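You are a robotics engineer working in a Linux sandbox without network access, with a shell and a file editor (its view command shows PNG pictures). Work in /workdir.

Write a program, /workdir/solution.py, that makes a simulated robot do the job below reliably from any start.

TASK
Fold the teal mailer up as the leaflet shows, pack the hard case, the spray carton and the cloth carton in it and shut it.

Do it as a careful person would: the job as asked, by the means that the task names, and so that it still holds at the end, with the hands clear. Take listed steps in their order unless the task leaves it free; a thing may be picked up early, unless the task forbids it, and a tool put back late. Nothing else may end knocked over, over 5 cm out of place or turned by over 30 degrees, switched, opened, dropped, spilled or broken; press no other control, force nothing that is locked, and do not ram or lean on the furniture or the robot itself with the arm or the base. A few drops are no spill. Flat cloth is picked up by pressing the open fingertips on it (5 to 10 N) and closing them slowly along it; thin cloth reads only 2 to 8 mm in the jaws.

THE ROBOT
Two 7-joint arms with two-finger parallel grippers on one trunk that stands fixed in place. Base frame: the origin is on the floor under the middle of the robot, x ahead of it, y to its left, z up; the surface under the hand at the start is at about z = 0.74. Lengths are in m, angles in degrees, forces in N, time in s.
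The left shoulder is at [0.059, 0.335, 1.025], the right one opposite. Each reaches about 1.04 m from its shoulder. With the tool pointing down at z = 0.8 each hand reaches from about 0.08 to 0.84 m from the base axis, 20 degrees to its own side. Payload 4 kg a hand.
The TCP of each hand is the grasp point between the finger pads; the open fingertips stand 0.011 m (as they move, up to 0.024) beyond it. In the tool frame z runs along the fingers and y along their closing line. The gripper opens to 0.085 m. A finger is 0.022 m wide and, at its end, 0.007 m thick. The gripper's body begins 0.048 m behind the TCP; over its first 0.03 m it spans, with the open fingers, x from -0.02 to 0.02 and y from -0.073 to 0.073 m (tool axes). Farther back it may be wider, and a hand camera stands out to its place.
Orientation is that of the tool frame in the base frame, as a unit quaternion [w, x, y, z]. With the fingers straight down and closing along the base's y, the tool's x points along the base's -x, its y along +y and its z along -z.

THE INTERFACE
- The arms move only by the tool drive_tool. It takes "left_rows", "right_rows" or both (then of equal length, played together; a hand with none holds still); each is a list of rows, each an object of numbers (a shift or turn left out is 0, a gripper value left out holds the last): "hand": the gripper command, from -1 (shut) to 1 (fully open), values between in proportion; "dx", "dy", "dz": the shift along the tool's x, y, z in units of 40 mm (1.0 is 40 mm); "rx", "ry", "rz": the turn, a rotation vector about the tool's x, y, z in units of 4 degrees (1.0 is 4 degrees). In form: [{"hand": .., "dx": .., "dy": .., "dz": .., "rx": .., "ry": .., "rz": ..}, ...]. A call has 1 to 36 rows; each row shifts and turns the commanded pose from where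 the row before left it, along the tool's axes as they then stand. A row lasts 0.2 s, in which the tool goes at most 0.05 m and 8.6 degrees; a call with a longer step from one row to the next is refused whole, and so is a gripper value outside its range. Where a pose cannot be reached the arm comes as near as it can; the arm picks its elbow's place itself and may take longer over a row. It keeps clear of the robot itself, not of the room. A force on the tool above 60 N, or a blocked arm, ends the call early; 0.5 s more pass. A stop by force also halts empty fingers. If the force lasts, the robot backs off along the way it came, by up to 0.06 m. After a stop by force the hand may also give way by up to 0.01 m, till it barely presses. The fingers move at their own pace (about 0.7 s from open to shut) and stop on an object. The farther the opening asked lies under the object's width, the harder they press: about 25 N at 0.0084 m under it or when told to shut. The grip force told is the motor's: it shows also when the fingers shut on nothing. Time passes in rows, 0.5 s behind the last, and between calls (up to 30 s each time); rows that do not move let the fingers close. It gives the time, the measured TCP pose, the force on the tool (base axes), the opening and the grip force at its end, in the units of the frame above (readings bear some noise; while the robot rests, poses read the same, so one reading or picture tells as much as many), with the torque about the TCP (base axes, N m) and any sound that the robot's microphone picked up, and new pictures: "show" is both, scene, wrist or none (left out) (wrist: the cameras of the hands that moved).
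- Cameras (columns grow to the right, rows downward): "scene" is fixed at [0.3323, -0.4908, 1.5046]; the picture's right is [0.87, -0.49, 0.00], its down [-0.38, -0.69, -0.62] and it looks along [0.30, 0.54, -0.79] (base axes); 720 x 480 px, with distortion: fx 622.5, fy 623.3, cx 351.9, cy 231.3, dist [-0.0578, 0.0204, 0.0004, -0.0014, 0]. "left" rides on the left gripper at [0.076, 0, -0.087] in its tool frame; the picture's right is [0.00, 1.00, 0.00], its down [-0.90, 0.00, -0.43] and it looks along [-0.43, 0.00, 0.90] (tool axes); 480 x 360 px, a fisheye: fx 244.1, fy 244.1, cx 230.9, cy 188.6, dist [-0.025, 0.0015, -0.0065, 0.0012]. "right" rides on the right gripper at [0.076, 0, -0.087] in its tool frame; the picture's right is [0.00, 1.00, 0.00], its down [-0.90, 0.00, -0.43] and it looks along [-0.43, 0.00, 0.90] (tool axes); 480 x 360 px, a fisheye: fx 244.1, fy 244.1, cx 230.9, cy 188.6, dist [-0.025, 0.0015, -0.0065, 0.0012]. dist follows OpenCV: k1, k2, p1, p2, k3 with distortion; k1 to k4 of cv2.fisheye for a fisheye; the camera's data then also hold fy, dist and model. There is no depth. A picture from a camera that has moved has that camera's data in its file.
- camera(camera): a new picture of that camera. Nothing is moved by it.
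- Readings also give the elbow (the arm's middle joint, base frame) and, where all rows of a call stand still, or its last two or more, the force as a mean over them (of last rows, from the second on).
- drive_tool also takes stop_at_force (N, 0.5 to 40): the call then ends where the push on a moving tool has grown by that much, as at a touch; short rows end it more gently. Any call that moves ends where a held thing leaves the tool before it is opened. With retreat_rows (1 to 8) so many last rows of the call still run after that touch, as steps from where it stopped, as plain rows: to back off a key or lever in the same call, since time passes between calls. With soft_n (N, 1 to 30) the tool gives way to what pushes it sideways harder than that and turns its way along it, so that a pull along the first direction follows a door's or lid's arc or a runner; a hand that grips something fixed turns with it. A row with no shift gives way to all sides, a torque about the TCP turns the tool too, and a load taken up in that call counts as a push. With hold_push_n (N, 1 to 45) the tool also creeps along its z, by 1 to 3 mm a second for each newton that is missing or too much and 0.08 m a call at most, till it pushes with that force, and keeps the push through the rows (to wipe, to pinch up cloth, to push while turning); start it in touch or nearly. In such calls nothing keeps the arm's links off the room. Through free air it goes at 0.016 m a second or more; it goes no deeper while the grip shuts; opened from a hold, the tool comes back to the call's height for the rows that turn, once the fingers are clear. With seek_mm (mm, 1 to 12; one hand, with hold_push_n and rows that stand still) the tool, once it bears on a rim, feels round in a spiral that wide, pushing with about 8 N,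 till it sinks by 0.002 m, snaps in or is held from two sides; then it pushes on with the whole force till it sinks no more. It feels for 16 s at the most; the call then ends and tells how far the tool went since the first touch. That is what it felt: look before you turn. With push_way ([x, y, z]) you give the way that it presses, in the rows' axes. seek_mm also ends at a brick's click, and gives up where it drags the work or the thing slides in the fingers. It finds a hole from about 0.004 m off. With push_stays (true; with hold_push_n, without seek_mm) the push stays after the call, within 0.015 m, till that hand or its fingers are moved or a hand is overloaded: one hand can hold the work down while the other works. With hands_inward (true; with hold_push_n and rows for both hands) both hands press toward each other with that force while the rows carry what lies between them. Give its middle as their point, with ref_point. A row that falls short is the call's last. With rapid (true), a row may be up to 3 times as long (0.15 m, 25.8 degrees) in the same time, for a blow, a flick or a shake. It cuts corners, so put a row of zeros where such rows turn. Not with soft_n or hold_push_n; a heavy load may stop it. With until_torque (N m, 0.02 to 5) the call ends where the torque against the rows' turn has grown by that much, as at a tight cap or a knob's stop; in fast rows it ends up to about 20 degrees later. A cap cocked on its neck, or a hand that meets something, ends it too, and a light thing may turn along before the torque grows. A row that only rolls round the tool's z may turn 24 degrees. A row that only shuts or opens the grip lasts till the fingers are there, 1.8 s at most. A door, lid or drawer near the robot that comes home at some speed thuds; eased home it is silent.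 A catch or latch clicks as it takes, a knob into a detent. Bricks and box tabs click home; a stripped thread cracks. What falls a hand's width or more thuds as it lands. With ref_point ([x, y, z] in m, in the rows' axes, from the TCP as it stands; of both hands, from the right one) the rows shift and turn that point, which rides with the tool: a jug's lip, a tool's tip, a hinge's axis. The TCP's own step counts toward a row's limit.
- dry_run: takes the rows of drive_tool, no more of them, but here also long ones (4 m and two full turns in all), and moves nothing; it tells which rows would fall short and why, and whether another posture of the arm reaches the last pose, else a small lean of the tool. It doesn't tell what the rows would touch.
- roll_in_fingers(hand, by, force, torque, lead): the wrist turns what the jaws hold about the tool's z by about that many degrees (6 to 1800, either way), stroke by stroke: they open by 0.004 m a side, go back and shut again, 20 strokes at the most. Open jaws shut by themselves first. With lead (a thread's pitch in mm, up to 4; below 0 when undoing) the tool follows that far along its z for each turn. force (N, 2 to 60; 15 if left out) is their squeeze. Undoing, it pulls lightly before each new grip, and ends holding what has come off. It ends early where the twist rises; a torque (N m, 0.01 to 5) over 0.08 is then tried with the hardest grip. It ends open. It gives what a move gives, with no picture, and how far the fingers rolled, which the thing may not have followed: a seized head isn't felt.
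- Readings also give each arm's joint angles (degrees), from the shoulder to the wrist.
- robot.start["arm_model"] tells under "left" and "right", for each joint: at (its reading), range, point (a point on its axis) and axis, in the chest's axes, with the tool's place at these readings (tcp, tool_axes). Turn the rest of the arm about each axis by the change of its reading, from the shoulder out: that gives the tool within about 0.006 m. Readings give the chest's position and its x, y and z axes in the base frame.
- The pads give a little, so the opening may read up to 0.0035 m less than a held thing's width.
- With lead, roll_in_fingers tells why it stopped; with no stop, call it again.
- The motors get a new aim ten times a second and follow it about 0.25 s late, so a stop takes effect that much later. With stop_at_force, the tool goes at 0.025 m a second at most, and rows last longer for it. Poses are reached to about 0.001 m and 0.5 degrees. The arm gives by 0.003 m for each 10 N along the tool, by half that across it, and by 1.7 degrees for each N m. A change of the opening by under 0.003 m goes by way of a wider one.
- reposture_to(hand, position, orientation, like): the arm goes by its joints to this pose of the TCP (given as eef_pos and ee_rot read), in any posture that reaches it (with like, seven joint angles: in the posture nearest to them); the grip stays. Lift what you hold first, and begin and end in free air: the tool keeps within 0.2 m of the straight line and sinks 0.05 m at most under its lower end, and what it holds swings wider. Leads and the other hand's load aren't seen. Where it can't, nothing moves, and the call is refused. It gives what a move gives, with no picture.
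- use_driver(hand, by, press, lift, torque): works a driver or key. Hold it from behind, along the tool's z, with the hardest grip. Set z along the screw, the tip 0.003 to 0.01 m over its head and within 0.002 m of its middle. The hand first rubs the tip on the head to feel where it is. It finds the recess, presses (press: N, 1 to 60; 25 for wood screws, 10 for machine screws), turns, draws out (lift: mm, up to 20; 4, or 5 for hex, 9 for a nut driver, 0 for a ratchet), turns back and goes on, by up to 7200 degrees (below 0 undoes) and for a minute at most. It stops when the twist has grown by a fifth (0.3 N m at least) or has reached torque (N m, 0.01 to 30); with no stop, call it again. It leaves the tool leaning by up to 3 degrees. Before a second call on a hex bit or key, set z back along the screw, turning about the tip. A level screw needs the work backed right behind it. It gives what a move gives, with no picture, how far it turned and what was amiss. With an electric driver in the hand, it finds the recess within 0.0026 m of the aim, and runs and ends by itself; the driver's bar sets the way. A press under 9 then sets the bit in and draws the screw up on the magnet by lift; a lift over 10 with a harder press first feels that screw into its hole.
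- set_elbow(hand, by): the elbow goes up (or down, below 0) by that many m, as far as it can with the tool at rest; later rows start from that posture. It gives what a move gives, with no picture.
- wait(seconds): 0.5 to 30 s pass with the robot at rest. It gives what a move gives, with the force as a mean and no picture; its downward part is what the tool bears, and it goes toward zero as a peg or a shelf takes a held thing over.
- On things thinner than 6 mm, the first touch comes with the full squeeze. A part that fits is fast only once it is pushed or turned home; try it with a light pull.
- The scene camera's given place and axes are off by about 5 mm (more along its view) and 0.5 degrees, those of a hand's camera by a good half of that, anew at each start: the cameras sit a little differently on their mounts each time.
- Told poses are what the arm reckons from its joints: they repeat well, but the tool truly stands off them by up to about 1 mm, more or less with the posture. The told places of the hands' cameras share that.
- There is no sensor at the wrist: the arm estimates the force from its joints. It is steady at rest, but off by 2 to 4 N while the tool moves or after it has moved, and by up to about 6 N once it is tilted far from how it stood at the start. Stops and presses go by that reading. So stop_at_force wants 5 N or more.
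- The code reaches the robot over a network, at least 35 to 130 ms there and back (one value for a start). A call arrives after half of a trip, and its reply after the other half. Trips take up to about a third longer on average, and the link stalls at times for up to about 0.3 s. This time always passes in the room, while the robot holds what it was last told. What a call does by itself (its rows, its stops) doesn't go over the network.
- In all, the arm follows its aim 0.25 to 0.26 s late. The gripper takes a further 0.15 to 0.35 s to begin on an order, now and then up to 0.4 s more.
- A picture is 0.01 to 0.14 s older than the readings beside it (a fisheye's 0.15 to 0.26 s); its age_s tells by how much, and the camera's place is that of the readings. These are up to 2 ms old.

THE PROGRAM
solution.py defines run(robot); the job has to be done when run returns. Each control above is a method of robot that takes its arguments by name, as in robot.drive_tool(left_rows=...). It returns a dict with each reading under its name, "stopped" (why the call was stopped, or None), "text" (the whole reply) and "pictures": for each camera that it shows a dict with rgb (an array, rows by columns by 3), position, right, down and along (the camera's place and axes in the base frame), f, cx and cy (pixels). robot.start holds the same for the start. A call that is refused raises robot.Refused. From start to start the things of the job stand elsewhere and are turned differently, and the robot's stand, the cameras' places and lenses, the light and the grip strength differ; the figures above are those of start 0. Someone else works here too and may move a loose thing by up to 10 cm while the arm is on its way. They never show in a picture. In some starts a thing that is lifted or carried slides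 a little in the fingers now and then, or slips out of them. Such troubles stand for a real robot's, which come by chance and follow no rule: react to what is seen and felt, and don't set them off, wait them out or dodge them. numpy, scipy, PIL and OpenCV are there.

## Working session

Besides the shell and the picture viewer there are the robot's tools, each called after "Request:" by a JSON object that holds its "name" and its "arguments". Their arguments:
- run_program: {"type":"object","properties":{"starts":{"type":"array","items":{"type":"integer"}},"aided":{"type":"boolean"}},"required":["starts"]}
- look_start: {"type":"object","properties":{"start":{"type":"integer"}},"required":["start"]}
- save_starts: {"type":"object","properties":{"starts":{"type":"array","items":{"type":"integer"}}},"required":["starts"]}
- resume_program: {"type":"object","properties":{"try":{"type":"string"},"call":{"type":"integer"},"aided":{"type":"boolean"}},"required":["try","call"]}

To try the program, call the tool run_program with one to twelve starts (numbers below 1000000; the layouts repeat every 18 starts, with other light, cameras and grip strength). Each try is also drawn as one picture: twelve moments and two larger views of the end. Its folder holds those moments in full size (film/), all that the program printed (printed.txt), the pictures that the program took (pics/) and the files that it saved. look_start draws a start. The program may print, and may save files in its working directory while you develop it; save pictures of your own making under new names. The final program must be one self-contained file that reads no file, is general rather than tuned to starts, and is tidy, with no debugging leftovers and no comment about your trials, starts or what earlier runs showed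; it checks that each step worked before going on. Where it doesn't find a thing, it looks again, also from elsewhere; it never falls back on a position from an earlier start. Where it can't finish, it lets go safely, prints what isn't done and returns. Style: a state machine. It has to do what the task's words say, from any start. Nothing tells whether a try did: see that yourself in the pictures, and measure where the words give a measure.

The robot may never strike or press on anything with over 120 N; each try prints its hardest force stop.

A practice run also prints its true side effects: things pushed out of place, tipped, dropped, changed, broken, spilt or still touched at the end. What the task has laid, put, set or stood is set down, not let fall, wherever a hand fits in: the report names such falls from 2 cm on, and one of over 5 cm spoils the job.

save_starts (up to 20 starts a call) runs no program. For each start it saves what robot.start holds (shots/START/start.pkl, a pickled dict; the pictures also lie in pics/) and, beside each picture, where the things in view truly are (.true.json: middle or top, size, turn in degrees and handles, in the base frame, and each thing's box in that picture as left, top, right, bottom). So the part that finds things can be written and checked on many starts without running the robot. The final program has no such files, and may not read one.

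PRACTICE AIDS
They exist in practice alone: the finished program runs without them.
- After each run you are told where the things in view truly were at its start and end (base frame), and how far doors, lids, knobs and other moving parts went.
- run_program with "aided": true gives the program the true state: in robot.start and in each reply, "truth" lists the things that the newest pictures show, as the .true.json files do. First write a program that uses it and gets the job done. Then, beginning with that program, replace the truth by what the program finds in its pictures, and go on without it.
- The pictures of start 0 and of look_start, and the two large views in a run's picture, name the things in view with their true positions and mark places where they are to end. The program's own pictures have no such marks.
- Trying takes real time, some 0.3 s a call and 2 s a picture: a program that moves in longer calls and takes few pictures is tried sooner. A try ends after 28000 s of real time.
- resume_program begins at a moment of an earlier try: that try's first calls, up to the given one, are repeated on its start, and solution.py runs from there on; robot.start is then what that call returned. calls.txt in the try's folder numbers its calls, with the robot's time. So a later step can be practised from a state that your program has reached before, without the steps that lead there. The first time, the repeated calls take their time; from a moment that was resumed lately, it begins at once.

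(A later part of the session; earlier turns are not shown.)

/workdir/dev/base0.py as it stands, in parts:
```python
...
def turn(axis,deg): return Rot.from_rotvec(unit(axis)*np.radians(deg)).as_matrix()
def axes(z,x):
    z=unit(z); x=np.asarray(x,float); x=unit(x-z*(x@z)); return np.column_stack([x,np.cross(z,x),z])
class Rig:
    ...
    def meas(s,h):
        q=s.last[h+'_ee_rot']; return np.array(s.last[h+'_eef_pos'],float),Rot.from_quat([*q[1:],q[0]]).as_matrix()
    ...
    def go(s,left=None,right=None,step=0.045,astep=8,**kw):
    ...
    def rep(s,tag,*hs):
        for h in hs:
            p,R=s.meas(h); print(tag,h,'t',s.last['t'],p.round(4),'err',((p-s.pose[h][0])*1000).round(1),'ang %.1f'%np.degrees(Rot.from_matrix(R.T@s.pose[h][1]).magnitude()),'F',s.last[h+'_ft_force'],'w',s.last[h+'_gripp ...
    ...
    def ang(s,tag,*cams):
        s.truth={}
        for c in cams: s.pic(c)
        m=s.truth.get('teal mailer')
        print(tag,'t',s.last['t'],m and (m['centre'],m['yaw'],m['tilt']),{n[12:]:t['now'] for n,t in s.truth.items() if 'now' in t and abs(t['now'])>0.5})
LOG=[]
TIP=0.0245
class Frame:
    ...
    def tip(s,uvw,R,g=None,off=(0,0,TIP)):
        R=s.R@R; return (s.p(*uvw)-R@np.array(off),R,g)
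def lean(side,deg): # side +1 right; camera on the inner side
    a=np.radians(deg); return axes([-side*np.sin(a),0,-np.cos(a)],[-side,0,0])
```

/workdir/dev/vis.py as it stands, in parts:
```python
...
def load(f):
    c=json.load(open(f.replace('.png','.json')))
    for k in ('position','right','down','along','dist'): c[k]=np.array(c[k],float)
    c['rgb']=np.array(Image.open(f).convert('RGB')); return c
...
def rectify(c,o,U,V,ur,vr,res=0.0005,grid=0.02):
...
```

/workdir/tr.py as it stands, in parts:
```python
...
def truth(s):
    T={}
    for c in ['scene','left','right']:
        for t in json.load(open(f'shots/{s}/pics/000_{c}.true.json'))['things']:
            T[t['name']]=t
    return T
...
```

```bash
cd /workdir; cat > dev/e2.py <<'E'
def run(robot):
    g=Rig(robot); F=Frame(0.4233,0.0806,-0.2)
    RR=lean(1,20); U=45; RL=lean(-1,30)
    g.go(left=[F.tip((-50,-10,150),RL,-1),F.tip((10,-15,18),RL)],right=[F.tip((120,-130,150),RR,-1),F.tip((U,-132,10),RR)]); g.rep('a','left','right')
    g.go(left=[F.tip((10,-15,3+5.5-10),RL),(None,None),(None,None)],step=0.003); g.rep('hold','left')
    z=0.3+11*np.sin(np.radians(20))
    g.go(right=[F.tip((U,-132,z),RR)]); g.rep('low','right')
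    g.go(right=[F.tip((U,-121,z),RR),(None,None),(None,None)],step=0.004); g.rep('push','right')
    g.ang('pushed','right')
    for v,w in ((-121,4),(-120,10),(-117,20)):
        g.go(right=[F.tip((U,v,z+w),RR)],step=0.004); g.rep('lift','right'); g.ang('lift','right')
    for a in (60,90,110,130):
        r=np.radians(a); c=np.array([-56.5-63*np.cos(r)-7.5,30])
        if a>90: c=np.array([-56.5-45*np.cos(r)-8.5,1.5+45*np.sin(r)+2])
        g.go(right=[F.tip((U,*c),RR),(None,None),(None,None)],step=0.008); g.rep('fold','right'); g.ang('held %d'%a,'right')
        g.go(right=[F.tip((U,-135,c[1]),RR)],step=0.015); g.ang('free','right')
        if a<130: g.go(right=[F.tip((U,-135,8),RR),F.tip((U,-105,12),RR)],step=0.015)
    for k in (5,20):
        g.last=robot.wait(seconds=k); g.ang('wait','right')
    g.go(left=[F.tip((-20,0,100),RL)]);g.rep('up','left'); g.ang('end','right','scene')
E
cat dev/base0.py dev/e2.py > solution.py
```

```text
(no output)
```

Request:
{"name": "run_program", "arguments": {"starts": [1], "aided": true}}

```text
start 1: the program ran to its end; ended at 63 s after 37 calls; force stops 0; side effects: none; picture: runs/006_start1/film.png
truly, at the start (base frame, m): teal mailer middle [0.423, 0.081, 0.741], turned -90.0 degrees; hard case middle [0.364, 0.371, 0.757], turned 36.0 degrees; teal mailer inside top [0.427, 0.081, 0.743], turned -90.0 degrees; spray carton middle [0.346, -0.208, 0.751], turned -154.0 degrees; cloth carton middle [0.519, -0.213, 0.749], turned -80.0 degrees; worn wheel middle [0.528, -0.345, 0.754], turned -50.0 degrees; teal mailer left inner wall middle [0.424, 0.285, 0.741], turned to 0.0 degrees (shut 90.0, open 0.0); teal mailer left wall top middle [0.424, 0.25, 0.741], turned to 0.0 degrees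 (shut 90.0, open 0.0); teal mailer left outer wall middle [0.424, 0.216, 0.741], turned to -0.0 degrees (shut 90.0, open 0.0); teal mailer right inner wall middle [0.423, -0.124, 0.741], turned to 0.0 degrees (shut 90.0, open 0.0); teal mailer left back ear middle [0.51, 0.205, 0.741], turned to 0.0 degrees (shut 90.0, open 0.0); hand nut middle [0.473, -0.49, 0.878], turned -90.0 degrees; clamp flange middle [0.473, -0.49, 0.859], turned -90.0 degrees; teal mailer right wall top middle [0.423, -0.089, 0.741], turned to 0.0 degrees (shut 90.0, open 0.0); teal mailer right back ear middle [0.51, -0.045, 0.741], turned to 0.0 degrees (shut 90.0, open 0.0); new wheel middle [0.473, -0.49, 0.84], turned -90.0 degrees
truly, at the end (base frame, m): teal mailer middle [0.424, 0.081, 0.742], turned -90.0 degrees; hard case middle [0.364, 0.371, 0.757], turned 36.0 degrees; teal mailer inside top [0.428, 0.081, 0.743], turned -90.0 degrees; spray carton middle [0.346, -0.208, 0.751], turned -154.0 degrees; cloth carton middle [0.519, -0.213, 0.749], turned -80.0 degrees; teal mailer front wall middle [0.336, 0.081, 0.742], turned to 0.0 degrees (shut 90.0, open 0.0); teal mailer right front ear middle [0.337, -0.044, 0.742], turned to 0.0 degrees (shut 90.0, open 0.0); teal mailer back wall middle [0.512, 0.081, 0.742], turned to -0.0 degrees (shut 90.0, open 0.0); teal mailer left outer wall middle [0.424, 0.216, 0.742], turned to 0.1 degrees (shut 90.0, open 0.0); teal mailer right outer wall middle [0.424, -0.054, 0.742], turned to 0.0 degrees (shut 90.0, open 0.0); teal mailer left front ear middle [0.337, 0.206, 0.742], turned to 0.0 degrees (shut 90.0, open 0.0); teal mailer left back ear middle [0.511, 0.206, 0.742], turned to 0.0 degrees (shut 90.0, open 0.0); teal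 mailer left wall top middle [0.424, 0.251, 0.742], turned to -0.0 degrees (shut 90.0, open 0.0); teal mailer right wall top middle [0.424, -0.089, 0.742], turned to -0.0 degrees (shut 90.0, open 0.0); teal mailer left inner wall middle [0.424, 0.285, 0.742], turned to -0.0 degrees (shut 90.0, open 0.0); teal mailer right inner wall middle [0.424, -0.123, 0.742], turned to -0.0 degrees (shut 90.0, open 0.0)
truly, parts that move: teal mailer left inner wall turns from 90 (shut) to 0 (open) degrees: 0 at the start, 0 to 0 on the way, -0 at the end; teal mailer left wall top turns from 90 (shut) to 0 (open) degrees: 0 at the start, 0 to 0 on the way, -0 at the end; teal mailer left outer wall turns from 90 (shut) to 0 (open) degrees: -0 at the start, -0 to 0.1 on the way, 0.1 at the end; teal mailer right inner wall turns from 90 (shut) to 0 (open) degrees: 0 at the start, 0 to 0 on the way, -0 at the end; teal mailer left back ear turns from 90 (shut) to 0 (open) degrees: 0 at the start, 0 to 0 on the way, 0 at the end; teal mailer right wall top turns from 90 (shut) to 0 (open) degrees: 0 at the start, 0 to 0 on the way, -0 at the end; teal mailer right back ear turns from 90 (shut) to 0 (open) degrees: 0 at the start, 0 to 0 on the way, 0 at the end; teal mailer front wall turns from 90 (shut) to 0 (open) degrees: 0 at the start, 0 to 7.5 on the way, 0 at the end
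a left t 3.9 [0.4078 0.0834 0.779 ] err [-0.5  0.5 -0.2] ang 0.2 F [0.3, -1.9, -2.0] w 0.0
a right t 3.9 [0.2912 0.0275 0.7729] err [ 0.1 -0.2 -0.1] ang 0.2 F [0.2, 1.1, -0.5] w 0.0
hold left t 6.3 [0.4083 0.0826 0.7687] err [-0.  -0.3  9. ] ang 0.3 F [0.3, 1.4, 19.7] w 0.0
low right t 7.1 [0.2911 0.0279 0.7675] err [-0.   0.2  0.4] ang 0.2 F [-0.7, 1.0, -0.6] w 0.0
push right t 8.7 [0.2987 0.0275 0.7676] err [-3.4 -0.1  0.5] ang 0.6 F [-7.0, 0.1, -0.8] w 0.0
pushed t 8.7 ([0.424, 0.081, 0.741], -90.0, 0) {}
lift right t 9.6 [0.2988 0.0276 0.7708] err [-3.3 -0.  -0.3] ang 0.6 F [-5.6, 0.4, -2.4] w 0.0
lift t 9.6 ([0.424, 0.081, 0.741], -90.0, 0) {'front wall': 2.9}
lift right t 10.8 [0.2999 0.0274 0.7761] err [-3.2 -0.2 -1. ] ang 0.6 F [-5.7, 1.1, -2.4] w 0.0
lift t 10.8 ([0.424, 0.081, 0.741], -90.0, 0) {'front wall': 7.5}
lift right t 12.1 [0.3066 0.0277 0.7877] err [0.5 0.1 0.6] ang 0.1 F [-2.3, 1.0, -1.3] w 0.0
lift t 12.1 ([0.424, 0.081, 0.741], -90.0, 0) {}
fold right t 13.8 [0.328  0.0273 0.7932] err [ 0.4 -0.3  0.2] ang 0.2 F [-1.1, 1.5, 0.0] w 0.0
held 60 t 13.8 ([0.424, 0.081, 0.741], -90.0, 0) {}
free t 15.2 ([0.424, 0.081, 0.741], -90.0, 0) {}
fold right t 19.1 [0.3587 0.0275 0.793 ] err [-0.4  0.1 -0. ] ang 0.2 F [-0.5, 1.1, -0.5] w 0.0
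held 90 t 19.1 ([0.424, 0.081, 0.741], -90.0, 0) {}
free t 20.9 ([0.424, 0.08, 0.741], -90.0, 0) {}
fold right t 25.4 [0.3743 0.0275 0.8091] err [0.8 0.1 0.3] ang 0.2 F [-0.9, 2.3, -0.9] w 0.0
held 110 t 25.4 ([0.424, 0.08, 0.741], -90.0, 0) {}
free t 27.3 ([0.424, 0.08, 0.741], -90.0, 0) {}
fold right t 32.3 [0.3877 0.0281 0.8013] err [0.7 0.8 0.3] ang 0.2 F [-0.4, 0.1, -0.8] w 0.0
held 130 t 32.3 ([0.424, 0.08, 0.741], -90.0, 0) {}
free t 34.4 ([0.424, 0.08, 0.741], -90.0, 0) {}
wait t 40.1 ([0.424, 0.08, 0.741], -90.0, 0) {}
wait t 60.9 ([0.424, 0.08, 0.741], -90.0, 0) {}
up left t 62.2 [0.4232 0.1124 0.8611] err [-0.2 -0.4 -0.1] ang 0.2 F [2.4, 0.4, -0.6] w 0.0
end t 62.2 ([0.424, 0.081, 0.742], -90.0, 0) {}
```

```bash
cd /workdir; cat > dev/e2.py <<'E'
def run(robot):
    g=Rig(robot); F=Frame(0.4233,0.0806,-0.2)
    RR=lean(1,20); U=45; RL=lean(-1,30)
    g.go(left=[F.tip((-50,-10,150),RL,-1),F.tip((10,-15,18),RL)],right=[F.tip((120,-130,150),RR,-1),F.tip((U,-132,10),RR)]); g.rep('a','left','right')
    g.go(left=[F.tip((10,-15,3+5.5-12),RL),(None,None),(None,None)],step=0.003); g.rep('hold','left')
    z=11*np.sin(np.radians(20))
    g.go(right=[F.tip((U,-132,z-1.5),RR),F.tip((U,-119,z-1.5),RR),(None,None),(None,None)],step=0.004); g.rep('push','right')
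    arc=lambda a:F.tip((U,-56.5-56*np.cos(np.radians(a))-6.5,z+57*np.sin(np.radians(a))),RR)
    for A in ((5,10,15),(20,25,30),(35,40,45)):
        g.go(right=[arc(a) for a in A]+[(None,None)]*2,step=0.008); g.rep('lift','right'); g.ang('lift','right')
    g.go(right=[F.tip((U,-135,45),RR),F.tip((U,-135,z+1),RR)],step=0.015); g.ang('free','right')
    g.go(right=[F.tip((U,-112,z+2),RR)],step=0.015)
    for a in (60,90,110,130):
        r=np.radians(a); c=np.array([-56.5-63*np.cos(r)-7.5,30])
        if a>90: c=np.array([-56.5-45*np.cos(r)-8.5,1.5+45*np.sin(r)+2])
        g.go(right=[F.tip((U,*c),RR),(None,None),(None,None)],step=0.008); g.rep('fold','right'); g.ang('held %d'%a,'right')
        g.go(right=[F.tip((U,-135,c[1]),RR)],step=0.015); g.ang('free','right')
        if a<130: g.go(right=[F.tip((U,-135,8),RR),F.tip((U,-105,12),RR)],step=0.015)
    for k in (5,20):
        g.last=robot.wait(seconds=k); g.ang('wait','right')
    g.go(left=[F.tip((-20,0,100),RL)]);g.rep('up','left'); g.ang('end','right','scene')
E
cat dev/base0.py dev/e2.py > solution.py
```

```text
(no output)
```

Request:
{"name": "run_program", "arguments": {"starts": [1], "aided": true}}

```text
start 1: the program ran to its end; ended at 67 s after 38 calls; force stops 0; side effects: none; picture: runs/007_start1/film.png
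truly, at the start (base frame, m): teal mailer middle [0.423, 0.081, 0.741], turned -90.0 degrees; hard case middle [0.364, 0.371, 0.757], turned 36.0 degrees; teal mailer inside top [0.427, 0.081, 0.743], turned -90.0 degrees; spray carton middle [0.346, -0.208, 0.751], turned -154.0 degrees; cloth carton middle [0.519, -0.213, 0.749], turned -80.0 degrees; worn wheel middle [0.528, -0.345, 0.754], turned -50.0 degrees; teal mailer left inner wall middle [0.424, 0.285, 0.741], turned to 0.0 degrees (shut 90.0, open 0.0); teal mailer left wall top middle [0.424, 0.25, 0.741], turned to 0.0 degrees (shut 90.0, open 0.0); teal mailer left outer wall middle [0.424, 0.216, 0.741], turned to -0.0 degrees (shut 90.0, open 0.0); teal mailer right inner wall middle [0.423, -0.124, 0.741], turned to 0.0 degrees (shut 90.0, open 0.0); teal mailer left back ear middle [0.51, 0.205, 0.741], turned to 0.0 degrees (shut 90.0, open 0.0); hand nut middle [0.473, -0.49, 0.878], turned -90.0 degrees; clamp flange middle [0.473, -0.49, 0.859], turned -90.0 degrees; teal mailer right wall top middle [0.423, -0.089, 0.741], turned to 0.0 degrees (shut 90.0, open 0.0); teal mailer right back ear middle [0.51, -0.045, 0.741], turned to 0.0 degrees (shut 90.0, open 0.0); new wheel middle [0.473, -0.49, 0.84], turned -90.0 degrees
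truly, at the end (base frame, m): teal mailer middle [0.425, 0.081, 0.742], turned -90.0 degrees; hard case middle [0.364, 0.371, 0.757], turned 36.0 degrees; teal mailer inside top [0.429, 0.081, 0.743], turned -90.0 degrees; spray carton middle [0.346, -0.208, 0.751], turned -154.0 degrees; cloth carton middle [0.519, -0.213, 0.749], turned -80.0 degrees; teal mailer front wall middle [0.337, 0.08, 0.742], turned to 0.0 degrees (shut 90.0, open 0.0); teal mailer right front ear middle [0.339, -0.045, 0.742], turned to 0.0 degrees (shut 90.0, open 0.0); teal mailer back wall middle [0.513, 0.081, 0.741], turned to 0.0 degrees (shut 90.0, open 0.0); teal mailer left outer wall middle [0.424, 0.216, 0.742], turned to 0.3 degrees (shut 90.0, open 0.0); teal mailer right outer wall middle [0.425, -0.054, 0.742], turned to 0.0 degrees (shut 90.0, open 0.0); teal mailer left front ear middle [0.337, 0.205, 0.742], turned to 0.0 degrees (shut 90.0, open 0.0); teal mailer left back ear middle [0.511, 0.206, 0.742], turned to 0.0 degrees (shut 90.0, open 0.0); teal mailer left wall top middle [0.424, 0.251, 0.742], turned to -0.0 degrees (shut 90.0, open 0.0); teal mailer right wall top middle [0.426, -0.089, 0.742], turned to -0.0 degrees (shut 90.0, open 0.0); teal mailer left inner wall middle [0.424, 0.285, 0.742], turned to -0.0 degrees (shut 90.0, open 0.0); teal mailer right inner wall middle [0.426, -0.123, 0.742], turned to -0.0 degrees (shut 90.0, open 0.0)
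truly, parts that move: teal mailer left inner wall turns from 90 (shut) to 0 (open) degrees: 0 at the start, 0 to 0 on the way, -0 at the end; teal mailer left wall top turns from 90 (shut) to 0 (open) degrees: 0 at the start, 0 to 0 on the way, -0 at the end; teal mailer left outer wall turns from 90 (shut) to 0 (open) degrees: -0 at the start, -0 to 0.4 on the way, 0.3 at the end; teal mailer right inner wall turns from 90 (shut) to 0 (open) degrees: 0 at the start, 0 to 0 on the way, -0 at the end; teal mailer left back ear turns from 90 (shut) to 0 (open) degrees: 0 at the start, 0 to 0 on the way, 0 at the end; teal mailer right wall top turns from 90 (shut) to 0 (open) degrees: 0 at the start, 0 to 0 on the way, -0 at the end; teal mailer right back ear turns from 90 (shut) to 0 (open) degrees: 0 at the start, 0 to 0 on the way, 0 at the end; teal mailer front wall turns from 90 (shut) to 0 (open) degrees: 0 at the start, 0 to 0 on the way, 0 at the end
a left t 3.8 [0.4078 0.0831 0.7788] err [-0.5  0.2 -0.4] ang 0.1 F [0.5, -1.9, -1.4] w 0.0
a right t 3.8 [0.2911 0.0277 0.7731] err [-0.   0.   0.1] ang 0.2 F [0.7, 0.9, -0.7] w 0.0
hold left t 6.4 [0.408  0.0821 0.7686] err [-0.3 -0.8 10.9] ang 0.4 F [0.0, 1.3, 22.4] w 0.0
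push right t 8.6 [0.2987 0.0275 0.7661] err [-5.4 -0.1  0.8] ang 0.7 F [-9.4, -0.3, 3.8] w 0.0
lift right t 10.2 [0.3061 0.0278 0.7816] err [0.1 0.2 0.1] ang 0.1 F [-0.4, 1.5, -1.9] w 0.0
lift t 10.2 ([0.425, 0.08, 0.741], -90.0, 0) {}
lift right t 11.9 [0.3118 0.0279 0.7955] err [0.2 0.3 0.2] ang 0.1 F [-1.5, 0.8, -2.4] w 0.0
lift t 11.9 ([0.425, 0.08, 0.741], -90.0, 0) {}
lift right t 13.7 [0.3204 0.0275 0.8081] err [-0.1 -0.1  1. ] ang 0.1 F [-1.5, 1.5, -0.9] w 0.0
lift t 13.7 ([0.425, 0.08, 0.741], -90.0, 0) {}
free t 15.6 ([0.425, 0.08, 0.741], -90.0, 0) {}
fold right t 18.5 [0.3277 0.0279 0.7938] err [0.1 0.3 0.8] ang 0.1 F [0.4, 1.1, -0.5] w 0.0
held 60 t 18.5 ([0.425, 0.08, 0.741], -90.0, 0) {}
free t 19.9 ([0.425, 0.08, 0.741], -90.0, 0) {}
fold right t 24.0 [0.3593 0.027  0.7934] err [ 0.2 -0.4  0.4] ang 0.1 F [-1.3, 1.1, -0.4] w 0.0
held 90 t 24.0 ([0.425, 0.08, 0.741], -90.0, 0) {}
free t 25.7 ([0.425, 0.08, 0.741], -90.0, 0) {}
fold right t 30.3 [0.3736 0.0271 0.8099] err [ 0.1 -0.3  1.1] ang 0.1 F [-0.3, -0.7, 0.1] w 0.0
held 110 t 30.3 ([0.425, 0.08, 0.741], -90.0, 0) {}
free t 32.2 ([0.425, 0.08, 0.741], -90.0, 0) {}
fold right t 37.1 [0.3876 0.028  0.8014] err [0.6 0.7 0.4] ang 0.1 F [-1.0, 0.7, -1.4] w 0.0
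held 130 t 37.1 ([0.425, 0.08, 0.741], -90.0, 0) {}
free t 39.3 ([0.425, 0.08, 0.741], -90.0, 0) {}
wait t 45.0 ([0.425, 0.08, 0.741], -90.0, 0) {}
wait t 65.7 ([0.425, 0.08, 0.741], -90.0, 0) {}
up left t 67.0 [0.4233 0.1132 0.8616] err [-0.1  0.4  0.4] ang 0.2 F [1.4, -1.9, -2.0] w 0.0
end t 67.0 ([0.425, 0.081, 0.742], -90.0, 0) {}
```

```bash
cd /workdir; cat > dev/e2.py <<'E'
def run(robot):
    g=Rig(robot); F=Frame(0.4233,0.0806,-0.2)
    U=45; RL=lean(-1,35); V=lean(1,0); N=axes([0,0,-1],[0,-1,0])
    g.go(left=[F.tip((-50,-10,150),RL,-1),F.tip((0,-15,18),RL)],right=[F.tip((120,-130,150),V,-1),F.tip((U,-140,10),V)])
    g.go(left=[F.tip((0,-15,3+6.3-12),RL),(None,None),(None,None)],step=0.003); g.rep('hold','left')
    def now():
        return g.truth.get('teal mailer front wall',{}).get('now')
    for name,R,off,pre,dz,gr in (('broad',V,(0,0.0065,TIP),4,0,-1),('broad5',turn([1,0,0],4)@V,(0,0.0065,TIP),6,0.5,-1),('narrow',N,(-0.011,0,TIP),4,0,-1),('narrow',N,(-0.011,0,TIP),7,0,-1)):
        m=g.truth['teal mailer']['centre']; F=Frame(m[0],m[1],-0.2)
        g.go(right=[F.tip((U,-128,20),R,gr,off),F.tip((U,-128,4),R,gr,off)])
        arc=lambda w:F.tip((U,-56.5-np.sqrt(62.5**2-w*w)+pre,w+dz-0.5),R,gr,off)
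        g.go(right=[F.tip((U,-124,dz-0.5),R,gr,off),arc(0),(None,None),(None,None)],step=0.003); g.rep(name,'right')
        for w in (3,6,9,12,15,18,22,26,30,35,40):
            g.go(right=[arc(w)]+[(None,None)]*2,step=0.003,show='wrist'); g.rep('  %d %s'%(w,now()),'right')
            if w>5 and now()<1: break
        else: break
    RR=V; z=0
    g.go(right=[F.tip((U,-135,45),R),F.tip((U,-145,45),RR),F.tip((U,-135,z+1),RR)],step=0.015); g.ang('free','right')
    if now()<3: return
    g.go(right=[F.tip((U,-112,z+2),RR)],step=0.015)
    for a in (60,90,110):
        r=np.radians(a); c=np.array([-56.5-63*np.cos(r)-7.5,30])
        if a>90: c=np.array([-56.5-45*np.cos(r)-8.5,1.5+45*np.sin(r)+2])
        g.go(right=[F.tip((U,*c),RR),(None,None),(None,None)],step=0.008); g.rep('fold','right'); g.ang('held %d'%a,'right')
        g.go(right=[F.tip((U,-135,c[1]),RR)],step=0.015); g.ang('free','right')
        if a<110: g.go(right=[F.tip((U,-135,8),RR),F.tip((U,-105,12),RR)],step=0.015)
    for k in (5,20):
        g.last=robot.wait(seconds=k); g.ang('wait','right')
E
cat dev/base0.py dev/e2.py > solution.py
```

```text
(no output)
```

Request:
{"name": "run_program", "arguments": {"starts": [1], "aided": true}}

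```text
start 1: the program ran to its end; ended at 50 s after 28 calls; force stops 0; side effects: mo box is still touched; picture: runs/008_start1/film.png
truly, at the start (base frame, m): teal mailer middle [0.423, 0.081, 0.741], turned -90.0 degrees; hard case middle [0.364, 0.371, 0.757], turned 36.0 degrees; teal mailer inside top [0.427, 0.081, 0.743], turned -90.0 degrees; spray carton middle [0.346, -0.208, 0.751], turned -154.0 degrees; cloth carton middle [0.519, -0.213, 0.749], turned -80.0 degrees; worn wheel middle [0.528, -0.345, 0.754], turned -50.0 degrees; teal mailer left inner wall middle [0.424, 0.285, 0.741], turned to 0.0 degrees (shut 90.0, open 0.0); teal mailer left wall top middle [0.424, 0.25, 0.741], turned to 0.0 degrees (shut 90.0, open 0.0); teal mailer left outer wall middle [0.424, 0.216, 0.741], turned to -0.0 degrees (shut 90.0, open 0.0); teal mailer right inner wall middle [0.423, -0.124, 0.741], turned to 0.0 degrees (shut 90.0, open 0.0); teal mailer left back ear middle [0.51, 0.205, 0.741], turned to 0.0 degrees (shut 90.0, open 0.0); hand nut middle [0.473, -0.49, 0.878], turned -90.0 degrees; clamp flange middle [0.473, -0.49, 0.859], turned -90.0 degrees; teal mailer right wall top middle [0.423, -0.089, 0.741], turned to 0.0 degrees (shut 90.0, open 0.0); teal mailer right back ear middle [0.51, -0.045, 0.741], turned to 0.0 degrees (shut 90.0, open 0.0); new wheel middle [0.473, -0.49, 0.84], turned -90.0 degrees
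truly, at the end (base frame, m): teal mailer middle [0.426, 0.081, 0.741], turned -89.0 degrees; hard case middle [0.364, 0.371, 0.757], turned 36.0 degrees; teal mailer inside top [0.43, 0.081, 0.743], turned -89.0 degrees; spray carton middle [0.346, -0.208, 0.751], turned -154.0 degrees; cloth carton middle [0.519, -0.213, 0.749], turned -80.0 degrees; teal mailer front wall middle [0.338, 0.08, 0.742], turned to 0.1 degrees (shut 90.0, open 0.0); teal mailer right front ear middle [0.34, -0.045, 0.742], turned to 0.0 degrees (shut 90.0, open 0.0); teal mailer back wall middle [0.514, 0.081, 0.741], turned to 0.0 degrees (shut 90.0, open 0.0); teal mailer left outer wall middle [0.424, 0.216, 0.742], turned to 0.8 degrees (shut 90.0, open 0.0); teal mailer left front ear middle [0.338, 0.205, 0.742], turned to 0.0 degrees (shut 90.0, open 0.0); teal mailer right outer wall middle [0.427, -0.054, 0.742], turned to 0.0 degrees (shut 90.0, open 0.0); teal mailer left back ear middle [0.511, 0.206, 0.742], turned to 0.0 degrees (shut 90.0, open 0.0); teal mailer left wall top middle [0.424, 0.25, 0.742], turned to -0.1 degrees (shut 90.0, open 0.0); teal mailer right back ear middle [0.513, -0.044, 0.742], turned to 0.0 degrees (shut 90.0, open 0.0); teal mailer right wall top middle [0.427, -0.089, 0.742], turned to -0.0 degrees (shut 90.0, open 0.0); teal mailer lid middle [0.6, 0.082, 0.742], turned to -0.0 degrees (shut 90.0, open 0.0)
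truly, parts that move: teal mailer left inner wall turns from 90 (shut) to 0 (open) degrees: 0 at the start, 0 to 0 on the way, 0 at the end; teal mailer left wall top turns from 90 (shut) to 0 (open) degrees: 0 at the start, -0.1 to 0 on the way, -0.1 at the end; teal mailer left outer wall turns from 90 (shut) to 0 (open) degrees: -0 at the start, -0 to 0.8 on the way, 0.8 at the end; teal mailer right inner wall turns from 90 (shut) to 0 (open) degrees: 0 at the start, 0 to 0 on the way, 0 at the end; teal mailer left back ear turns from 90 (shut) to 0 (open) degrees: 0 at the start, 0 to 0 on the way, 0 at the end; teal mailer right wall top turns from 90 (shut) to 0 (open) degrees: 0 at the start, 0 to 0 on the way, -0 at the end; teal mailer right back ear turns from 90 (shut) to 0 (open) degrees: 0 at the start, 0 to 0 on the way, 0 at the end; teal mailer front wall turns from 90 (shut) to 0 (open) degrees: 0 at the start, 0 to 11.4 on the way, 0.1 at the end
hold left t 6.9 [0.4089 0.0943 0.7683] err [ 0.6 -0.4 10.9] ang 0.6 F [-1.5, 2.6, 25.9] w 0.0
broad right t 10.9 [0.3012 0.0382 0.7664] err [-0.1  1.8  2.4] ang 0.3 F [-2.0, 0.7, 2.8] w 0.0
  3 0.0 right t 12.3 [0.3017 0.0373 0.768 ] err [0.3 0.9 1. ] ang 0.3 F [-0.7, 0.7, -0.9] w 0.0
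  6 0.0 right t 13.8 [0.3026 0.0371 0.7711] err [1.  0.7 1.1] ang 0.3 F [-0.7, 0.9, -0.5] w 0.0
broad5 right t 17.1 [0.3024 0.037  0.7664] err [-0.3  0.6  2.4] ang 0.2 F [-3.7, -0.6, 3.4] w 0.0
  3 0.0 right t 18.5 [0.3027 0.0366 0.7681] err [-0.   0.2  1.1] ang 0.3 F [-0.7, -0.4, -0.6] w 0.0
  6 0.0 right t 19.9 [0.3031 0.0366 0.7711] err [0.2 0.2 1.1] ang 0.3 F [0.2, -0.1, -0.7] w 0.0
narrow right t 25.3 [0.2929 0.0371 0.7649] err [-4.9  0.7  0.9] ang 0.5 F [-8.4, -0.3, 2.1] w 0.0
  3 1.7 right t 26.7 [0.2932 0.037  0.7667] err [-4.7  0.6 -0.3] ang 0.6 F [-7.0, -0.7, -0.4] w 0.0
  6 4.5 right t 28.1 [0.2933 0.0369 0.7698] err [-4.8  0.5 -0.2] ang 0.6 F [-6.9, 0.0, -1.7] w 0.0
  9 7.0 right t 29.6 [0.2938 0.0368 0.7724] err [-4.7  0.4 -0.6] ang 0.6 F [-7.4, -0.4, -2.6] w 0.0
  12 9.3 right t 31.0 [0.2944 0.0366 0.7749] err [-4.6  0.2 -1.1] ang 0.7 F [-8.4, -1.1, -2.5] w 0.0
  15 11.4 right t 32.4 [0.2949 0.0368 0.7783] err [-4.8  0.4 -0.7] ang 0.6 F [-7.4, -1.8, -2.9] w 0.0
  18 0.0 right t 33.8 [0.3008 0.0371 0.7825] err [0.3 0.7 0.5] ang 0.1 F [-0.1, 0.5, -1.6] w 0.0
narrow right t 37.2 [0.2936 0.0358 0.7651] err [-7.2  0.4  1.1] ang 0.8 F [-11.2, -3.0, 1.2] w 0.0
  3 1.1 right t 38.7 [0.2946 0.0356 0.7664] err [-6.3  0.2 -0.6] ang 0.9 F [-10.6, -1.4, -2.1] w 0.0
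  6 3.2 right t 40.1 [0.2957 0.0353 0.7692] err [-5.4 -0.1 -0.8] ang 0.7 F [-9.5, -0.7, -1.5] w 0.0
  9 6.0 right t 41.5 [0.2961 0.0351 0.772 ] err [-5.4 -0.3 -1. ] ang 0.7 F [-9.3, -1.1, -2.5] w 0.0
  12 8.5 right t 42.9 [0.2966 0.0354 0.775 ] err [-5.4 -0.  -1. ] ang 0.7 F [-9.0, -1.3, -2.5] w 0.0
  15 11.2 right t 44.3 [0.2972 0.0355 0.778 ] err [-5.5  0.1 -1. ] ang 0.7 F [-9.7, -2.1, -2.7] w 0.0
  18 0.1 right t 45.8 [0.3039 0.0359 0.7828] err [0.4 0.5 0.8] ang 0.1 F [-1.0, -0.7, -0.2] w 0.0
free t 50.2 ([0.426, 0.081, 0.741], -89.0, 0) {'left outer wall': 0.8}
```

```bash
cd /workdir; sed -i 's/^TIP=0.0245/TIP=0.024/' dev/base0.py; cat > dev/e2.py <<'E'
def run(robot):
    g=Rig(robot); F=Frame(0.4233,0.0806,-0.2)
    U=60; RL=lean(-1,40); V=axes([0,0,-1],[1,0,0]); V0=lean(1,0); N=axes([0,0,-1],[0,1,0])
    def now(*n):
        return [g.truth.get('teal mailer '+k,{}).get('now') for k in n]
    def rep(tag):
        p,R=g.meas('right'); print(tag,'err',(F.R.T@(p-g.pose['right'][0])*1000).round(1),'F',(F.R.T@g.last['right_ft_force']).round(1),'z %.4f'%p[2])
    g.go(left=[F.tip((-50,-15,150),RL,-1),F.tip((0,-15,18),RL)],right=[F.tip((200,-100,200),V0,1),F.tip((200,-100,200),N,1),F.tip((120,-100,150),V,1)])
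    g.go(left=[F.tip((0,-15,3+7-12),RL),(None,None),(None,None)],step=0.003); g.rep('hold','left')
    R,off,pre,dz,gr=turn([1,0,0],3)@V,(0,0.0425,0.011),4,0.3,1
    g.go(right=[F.tip((U,-126,20),R,gr,off),F.tip((U,-126,4),R,gr,off)])
    arc=lambda w:F.tip((U,-56.5-np.sqrt(62.5**2-w*w)+pre,w+dz-1),R,gr,off)
    g.go(right=[F.tip((U,-126,dz-1),R,gr,off),(None,None),(None,None)],step=0.003); rep('low')
    g.go(right=[arc(0),(None,None),(None,None)],step=0.003); rep('push')
    for w in (4,8,12,15,18,22,26,30,35,40):
        g.go(right=[arc(w)]+[(None,None)]*2,step=0.003,show='wrist'); rep('  %d %s'%(w,now('front wall')))
        if w>5 and now('front wall')[0]<1: break
    g.go(right=[F.tip((U,-126,50),R,gr,off),F.tip((U+50,-126,80),R,gr,off)],step=0.015); g.ang('free','right')
    g.go(left=[F.tip((0,-15,20),RL),F.tip((75,0,20),RL)],right=[F.tip((260,0,80),V,-1),F.tip((260,0,20),V,-1)])
    g.go(left=[F.tip((75,0,3+7-9),RL),(None,None),(None,None)],step=0.003)
    R,off,gr=V,(-0.011,0,TIP),-1
    g.go(right=[F.tip((240,0,-1),R,gr,off),(None,None),(None,None)],step=0.003); rep('low')
    arc=lambda a:F.tip((103.2+127.5*np.cos(np.radians(a)),0,128*np.sin(np.radians(a))-1),R,gr,off)
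    g.go(right=[arc(0),(None,None),(None,None)],step=0.003); rep('push')
    S=('right outer wall','right wall top','right inner wall')
    for a in (3,6,10,14,18,22,26,30,35,40):
        g.go(right=[arc(a)]+[(None,None)]*2,step=0.004,show='wrist'); rep('  %d %s'%(a,now(*S)))
        if a>5 and now(S[0])[0]<1: break
    g.go(right=[F.tip((260,0,70),R,gr,off)],step=0.015); g.ang('free','right')
    g.last=robot.wait(seconds=10); g.ang('wait','right')
E
cat dev/base0.py dev/e2.py > solution.py
```

```text
(no output)
```

Request:
{"name": "run_program", "arguments": {"starts": [1], "aided": true}}

```text
start 1: the program ran to its end; ended at 54 s after 26 calls; force stops 0; side effects: mo box is still touched; picture: runs/009_start1/film.png
truly, at the start (base frame, m): teal mailer middle [0.423, 0.081, 0.741], turned -90.0 degrees; hard case middle [0.364, 0.371, 0.757], turned 36.0 degrees; teal mailer inside top [0.427, 0.081, 0.743], turned -90.0 degrees; spray carton middle [0.346, -0.208, 0.751], turned -154.0 degrees; cloth carton middle [0.519, -0.213, 0.749], turned -80.0 degrees; worn wheel middle [0.528, -0.345, 0.754], turned -50.0 degrees; teal mailer left inner wall middle [0.424, 0.285, 0.741], turned to 0.0 degrees (shut 90.0, open 0.0); teal mailer left wall top middle [0.424, 0.25, 0.741], turned to 0.0 degrees (shut 90.0, open 0.0); teal mailer left outer wall middle [0.424, 0.216, 0.741], turned to -0.0 degrees (shut 90.0, open 0.0); teal mailer right inner wall middle [0.423, -0.124, 0.741], turned to 0.0 degrees (shut 90.0, open 0.0); teal mailer left back ear middle [0.51, 0.205, 0.741], turned to 0.0 degrees (shut 90.0, open 0.0); hand nut middle [0.473, -0.49, 0.878], turned -90.0 degrees; clamp flange middle [0.473, -0.49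, 0.859], turned -90.0 degrees; teal mailer right wall top middle [0.423, -0.089, 0.741], turned to 0.0 degrees (shut 90.0, open 0.0); teal mailer right back ear middle [0.51, -0.045, 0.741], turned to 0.0 degrees (shut 90.0, open 0.0); new wheel middle [0.473, -0.49, 0.84], turned -90.0 degrees
truly, at the end (base frame, m): teal mailer middle [0.428, 0.081, 0.741], turned -90.0 degrees; hard case middle [0.364, 0.371, 0.757], turned 36.0 degrees; teal mailer inside top [0.432, 0.081, 0.743], turned -90.0 degrees; spray carton middle [0.346, -0.208, 0.751], turned -154.0 degrees; cloth carton middle [0.519, -0.213, 0.749], turned -80.0 degrees; teal mailer right outer wall middle [0.429, -0.054, 0.742], turned to 0.8 degrees (shut 90.0, open 0.0); teal mailer front wall middle [0.34, 0.08, 0.742], turned to 0.0 degrees (shut 90.0, open 0.0); teal mailer right front ear middle [0.342, -0.045, 0.742], turned to 0.0 degrees (shut 90.0, open 0.0); teal mailer right wall top middle [0.429, -0.089, 0.742], turned to -0.8 degrees (shut 90.0, open 0.0); teal mailer right inner wall middle [0.429, -0.124, 0.742], turned to -0.7 degrees (shut 90.0, open 0.0); teal mailer back wall middle [0.516, 0.081, 0.741], turned to 0.0 degrees (shut 90.0, open 0.0); teal mailer right back ear middle [0.516, -0.044, 0.741], turned to 0.0 degrees (shut 90.0, open 0.0); teal mailer right lid wing middle [0.604, -0.034, 0.742], turned to 0.0 degrees (shut 90.0, open 0.0); teal mailer lid middle [0.603, 0.082, 0.742], turned to -0.0 degrees (shut 90.0, open 0.0); teal mailer left outer wall middle [0.427, 0.216, 0.742], turned to 0.0 degrees (shut 90.0, open 0.0); teal mailer left front ear middle [0.341, 0.205, 0.742], turned to 0.0 degrees (shut 90.0, open 0.0)
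truly, parts that move: teal mailer left inner wall turns from 90 (shut) to 0 (open) degrees: 0 at the start, 0 to 0 on the way, 0 at the end; teal mailer left wall top turns from 90 (shut) to 0 (open) degrees: 0 at the start, 0 to 0 on the way, 0 at the end; teal mailer left outer wall turns from 90 (shut) to 0 (open) degrees: -0 at the start, -0 to -0 on the way, 0 at the end; teal mailer right inner wall turns from 90 (shut) to 0 (open) degrees: 0 at the start, -0.7 to 11.3 on the way, -0.7 at the end; teal mailer left back ear turns from 90 (shut) to 0 (open) degrees: 0 at the start, 0 to 0 on the way, 0 at the end; teal mailer right wall top turns from 90 (shut) to 0 (open) degrees: 0 at the start, -0.8 to 12.2 on the way, -0.8 at the end; teal mailer right back ear turns from 90 (shut) to 0 (open) degrees: 0 at the start, 0 to 0 on the way, 0 at the end; teal mailer front wall turns from 90 (shut) to 0 (open) degrees: 0 at the start, 0 to 0 on the way, 0 at the end
   > the left upper arm leant on something, up to 19 N
   > the left upper arm leant on something, up to 20 N
   > the left upper arm leant on something, up to 61 N
   > stopped in row 5 (left hand): the arm was blocked (upper arm on something outside); the commanded pose is now the measured one
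hold left t 10.9 [0.4096 0.0909 0.7743] err [0. 0. 0.] ang 0.0 F [0.1, -0.9, 0.4] w 0.0
low err [-0.6  0.   0.4] F [ 0.3 -0.6  2.4] z 0.7529
push err [-0.2 -0.9  0.3] F [-0.3 -2.2  3.2] z 0.7528
  4 [-0.0] err [-0.  -0.1  0.2] F [-0.6 -0.9 -0.4] z 0.7567
  8 [-0.0] err [-0.3  0.  -0. ] F [-0.4 -0.2 -0.5] z 0.7605
free t 20.6 ([0.428, 0.081, 0.742], -90.0, 0) {}
low err [ 0.2 -0.7  0.9] F [ 1.6 -0.3  3. ] z 0.7639
push err [ 3.  -0.7  0.9] F [ 6.3 -0.3  3.2] z 0.7639
  3 [1.6, 0.4, 0.2] err [ 3.1 -0.7 -1.4] F [ 4.8  0.5 -0.7] z 0.7683
  6 [2.8, 2.4, 2.1] err [ 2.9 -0.6 -1.1] F [ 6.5  1.  -0.2] z 0.7753
  10 [3.8, 5.3, 5.0] err [ 2.9 -0.8 -1.3] F [ 5.2  0.5 -1.3] z 0.7839
  14 [5.7, 7.5, 7.1] err [ 2.9 -0.8 -1.1] F [ 6.1 -0.3  0. ] z 0.7929
  18 [7.6, 9.7, 9.2] err [ 2.1 -0.6 -0.9] F [ 5.6  0.3 -0.5] z 0.8017
  22 [11.1, 10.5, 9.7] err [ 2.  -0.8 -0.3] F [ 2.8 -0.1 -0.6] z 0.8106
  26 [12.9, 12.2, 11.3] err [ 1.4 -0.8 -0.6] F [ 3.1 -0.2  0.3] z 0.8185
  30 [0.8, -0.8, -0.7] err [ 0.1 -0.4 -0.7] F [ 1.7 -0.3 -0.8] z 0.8263
free t 43.6 ([0.428, 0.081, 0.741], -90.0, 0) {'right outer wall': 0.8, 'right wall top': -0.8, 'right inner wall': -0.7}
wait t 54.3 ([0.428, 0.081, 0.741], -90.0, 0) {'right outer wall': 0.8, 'right wall top': -0.8, 'right inner wall': -0.7}
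```

```bash
cd /workdir; cat > dev/kin.py <<'E'
import numpy as np, pickle
from scipy.spatial.transform import Rotation as Rot
AM=pickle.load(open('/workdir/shots/1/start.pkl','rb'))['arm_model']
CH=np.array([0,0,1.025])
def rod(a,t):
    K=np.array([[0,-a[2],a[1]],[a[2],0,-a[0]],[-a[1],a[0],0]]); return np.eye(3)+np.sin(t)*K+(1-np.cos(t))*K@K
def fk(h,q):
    m=AM[h]; R=np.eye(3); t=np.zeros(3); P=[];A=[]
    for i in range(7):
        a=np.array(m['axis'][i]); a/=np.linalg.norm(a); p=np.array(m['point'][i])
        P.append(R@p+t+CH); A.append(R@a)
        Ri=rod(a,np.radians(q[i]-m['at'][i])); t=t+R@(p-Ri@p); R=R@Ri
    return R@np.array(m['tcp'])+t+CH, R@np.array(m['tool_axes']).T, np.array(P), np.array(A)
def swivel(h,q):
    _,_,P,_=fk(h,q); s,e,w=P[1],P[3],P[5]; n=(w-s)/np.linalg.norm(w-s)
    up=np.array([0,0,1.])-n*n[2]; up/=np.linalg.norm(up); o=np.cross(up,n)*(1 if h=='left' else -1)
    return np.degrees(np.arctan2((e-s)@o,(e-s)@up)),w
E
cat > dev/jl.py <<'E'
import sys; sys.path.insert(0,'/workdir/dev')
from kin import *
for f in sys.argv[1:]:
  L=pickle.load(open(f+'/log.pkl','rb'))
  for h in ('left','right'):
    last=np.zeros(7)
    for r in L:
        q=np.array(r[h+'_joint angles'])
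        if np.abs(q-last).max()>4:
            sw,w=swivel(h,q); p,R,_,_=fk(h,q)
            print(h,r['t'],q,'sw %.0f'%sw,'wrist',w.round(2),'elb',np.round(r[h+'_elbow'],2),'fkerr %.1f'%(1000*np.linalg.norm(p-r[h+'_eef_pos']))); last=q
E
python3 dev/jl.py runs/009_start1 runs/008_start1 runs/005_start1; python3 - <<'E'
import sys; sys.path.insert(0,'/workdir/dev')
from kin import *
print([[round(swivel(h,pickle.load(open(f'/workdir/shots/{s}/start.pkl','rb'))[h+'_joint angles'])[0]) for s in range(18)] for h in ('left','right')])
E
```

```text
left 7.8 [-18.   51.1 -33.6 124.5 -65.7  15.7 151.3] sw 27 wrist [0.41 0.29 1.02] elb [0.37 0.44 1.29] fkerr 0.6
left 22.6 [ -6.8  52.1 -34.  118.8 -71.2  13.1 146.5] sw 27 wrist [0.42 0.22 1.02] elb [0.39 0.38 1.29] fkerr 0.7
left 25.0 [ -9.2  55.4 -37.3 119.  -74.6   9.7 152.4] sw 31 wrist [0.42 0.22 1.  ] elb [0.4  0.39 1.27] fkerr 0.9
right 7.8 [  41.2   19.8   -7.6  108.6    3.2   51.7 -133.3] sw 3 wrist [ 0.32 -0.05  1.23] elb [ 0.17 -0.24  1.42] fkerr 0.6
right 8.6 [  43.1   20.8   -5.8  107.8    2.4   51.7 -140.5] sw 3 wrist [ 0.33 -0.04  1.22] elb [ 0.17 -0.23  1.42] fkerr 0.9
right 12.5 [  52.5   42.1   -0.6  107.7    5.5   28.8 -148.3] sw 1 wrist [0.32 0.02 1.07] elb [ 0.24 -0.11  1.34] fkerr 0.4
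right 20.6 [  46.8   29.6   -2.4  112.6    5.5   36.2 -143.8] sw 2 wrist [ 0.32 -0.03  1.14] elb [ 0.21 -0.18  1.39] fkerr 0.5
right 22.6 [  19.3   35.4   -4.1  115.9    4.5   29.1 -117.2] sw 3 wrist [ 0.42 -0.18  1.09] elb [ 0.29 -0.26  1.37] fkerr 0.4
right 37.1 [  22.2   33.9   -4.6  113.4    4.8   33.4 -120.6] sw 3 wrist [ 0.42 -0.16  1.11] elb [ 0.28 -0.25  1.37] fkerr 0.7
right 42.0 [  23.3   31.3   -4.9  111.3    3.9   37.8 -121.2] sw 3 wrist [ 0.42 -0.14  1.14] elb [ 0.26 -0.25  1.38] fkerr 0.5
right 43.6 [  17.1   28.7   -4.9  114.5    3.6   37.2 -114.8] sw 3 wrist [ 0.42 -0.19  1.14] elb [ 0.25 -0.28  1.39] fkerr 0.5
left 4.5 [-13.4  47.7 -31.9 123.9 -57.1  14.  137.6] sw 24 wrist [0.41 0.27 1.03] elb [0.36 0.41 1.31] fkerr 0.4
right 4.5 [ 42.9  41.7 -23.1 108.4  26.9  35.6   6.7] sw 16 wrist [0.28 0.04 1.09] elb [ 0.27 -0.14  1.34] fkerr 0.8
right 14.8 [ 48.1  41.  -18.1 110.9  30.8  31.2   1.2] sw 13 wrist [0.27 0.04 1.08] elb [ 0.25 -0.13  1.34] fkerr 0.4
right 23.1 [ 29.8  49.6 -44.4 108.1  50.   44.1  76.9] sw 33 wrist [0.29 0.04 1.08] elb [ 0.34 -0.18  1.3 ] fkerr 0.7
right 45.8 [ 27.2  49.  -45.9 105.9  48.1  46.8  81.1] sw 34 wrist [0.3  0.04 1.09] elb [ 0.34 -0.19  1.3 ] fkerr 0.5
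right 50.2 [ 43.1  42.7 -21.7 108.5  26.7  33.8   7.8] sw 15 wrist [0.29 0.04 1.08] elb [ 0.27 -0.14  1.34] fkerr 0.6
left 6.2 [ 32.6  56.2  10.6  74.7 -18.4  69.3 -15.4] sw -8 wrist [0.58 0.06 1.06] elb [0.36 0.15 1.26] fkerr 0.3
left 66.7 [ 31.8  47.5  12.7  72.6 -16.8  80.1 -15.5] sw -9 wrist [0.59 0.08 1.15] elb [0.33 0.17 1.31] fkerr 0.4
right 6.2 [ 36.7  39.2 -20.9 119.4  18.5  12.1  20.3] sw 14 wrist [ 0.29 -0.03  1.07] elb [ 0.28 -0.18  1.35] fkerr 0.6
right 16.2 [ 32.9  38.7 -24.  117.2  18.   16.1  22.3] sw 16 wrist [ 0.31 -0.03  1.08] elb [ 0.28 -0.19  1.36] fkerr 0.6
right 18.2 [ 28.2  39.  -27.3 113.4  17.4  21.5  25.7] sw 18 wrist [ 0.33 -0.03  1.1 ] elb [ 0.29 -0.21  1.35] fkerr 0.6
right 19.7 [ 35.   35.6 -23.8 119.1  17.5  16.   20.2] sw 15 wrist [ 0.29 -0.03  1.1 ] elb [ 0.26 -0.2   1.37] fkerr 0.9
right 21.4 [ 32.2  40.1 -23.4 116.1  19.2  15.5  22.7] sw 16 wrist [ 0.32 -0.03  1.08] elb [ 0.29 -0.19  1.35] fkerr 0.3
right 23.7 [ 25.5  40.2 -27.9 110.1  18.6  23.1  27.6] sw 19 wrist [ 0.36 -0.03  1.1 ] elb [ 0.31 -0.22  1.35] fkerr 0.4
right 25.4 [ 34.7  35.6 -24.1 119.   18.   16.2  19.8] sw 15 wrist [ 0.29 -0.04  1.1 ] elb [ 0.26 -0.2   1.37] fkerr 0.9
right 27.1 [ 31.9  40.1 -23.7 116.   19.7  15.7  22.3] sw 16 wrist [ 0.32 -0.03  1.08] elb [ 0.29 -0.19  1.35] fkerr 0.7
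right 29.7 [ 23.2  40.3 -29.6 107.5  18.5  26.3  29. ] sw 20 wrist [ 0.37 -0.03  1.11] elb [ 0.31 -0.23  1.35] fkerr 0.8
right 31.7 [ 33.8  34.7 -25.5 118.6  18.1  17.8  19.4] sw 15 wrist [ 0.29 -0.03  1.11] elb [ 0.26 -0.2   1.37] fkerr 0.4
right 33.6 [ 31.7  40.1 -24.  116.   20.4  15.7  21.7] sw 16 wrist [ 0.32 -0.03  1.08] elb [ 0.29 -0.19  1.35] fkerr 0.8
right 36.6 [ 22.1  42.2 -29.8 105.8  19.7  26.6  29.6] sw 20 wrist [ 0.39 -0.04  1.1 ] elb [ 0.32 -0.23  1.34] fkerr 0.7
right 38.7 [ 34.4  35.7 -24.8 118.8  19.1  16.6  18.6] sw 15 wrist [ 0.29 -0.03  1.1 ] elb [ 0.26 -0.2   1.37] fkerr 0.4
[[20, 9, -25, 31, 25, 10, 21, 14, 14, -28, 30, -21, 21, -33, -26, 20, 29, 36], [22, 34, 32, 20, 21, 16, 27, 27, 17, 15, 30, 27, 26, 20, 13, 32, 12, 17]]
```

```bash
cd /workdir; python3 - <<'E'
import sys; sys.path.insert(0,'/workdir/dev')
from kin import *
from vis import *
for h in ('left','right'):
    p,R,P,A=fk(h,np.zeros(7)); print(p.round(4),R.round(2).tolist(),P.round(4).tolist(),A.round(2).tolist())
ims=[]
for s,c in ((1,'scene'),(6,'scene')):
    ims.append(rectify(load(f'shots/{s}/pics/000_{c}.png'),[0,0,0.74],[0,-1,0],[1,0,0],(-0.65,0.65),(0.05,1.15),0.0016,0.1))
Image.fromarray(np.hstack(ims)).save('pics/a.png')
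E
```

```text
[0.06   0.3287 2.0696] [[-1.0, 0.0, 0.0], [-0.0, -1.0, 0.0], [0.0, 0.0, 1.0]] [[0.06, 0.33, 0.8966], [0.06, 0.3354, 1.025], [0.06, 0.3417, 1.2353], [0.06, 0.3354, 1.4457], [0.06, 0.329, 1.6541], [0.06, 0.3288, 1.7601], [0.06, 0.3287, 1.9275]] [[0.0, 0.0, -1.0], [0.0, 1.0, 0.0], [0.0, 0.0, 1.0], [0.0, 1.0, -0.0], [0.0, 0.0, 1.0], [0.0, 1.0, -0.0], [0.0, 0.0, 1.0]]
[ 0.0601 -0.3287  2.0695] [[-1.0, 0.0, 0.0], [-0.0, -1.0, -0.0], [0.0, -0.0, 1.0]] [[0.06, -0.33, 0.8966], [0.06, -0.3353, 1.025], [0.06, -0.3418, 1.2354], [0.0601, -0.3354, 1.4457], [0.0601, -0.329, 1.6541], [0.0602, -0.3289, 1.76], [0.0601, -0.3287, 1.9274]] [[0.0, 0.0, 1.0], [0.0, 1.0, 0.0], [-0.0, 0.0, -1.0], [-0.0, 1.0, 0.0], [-0.0, 0.0, -1.0], [-0.0, 1.0, 0.0], [-0.0, 0.0, -1.0]]
```

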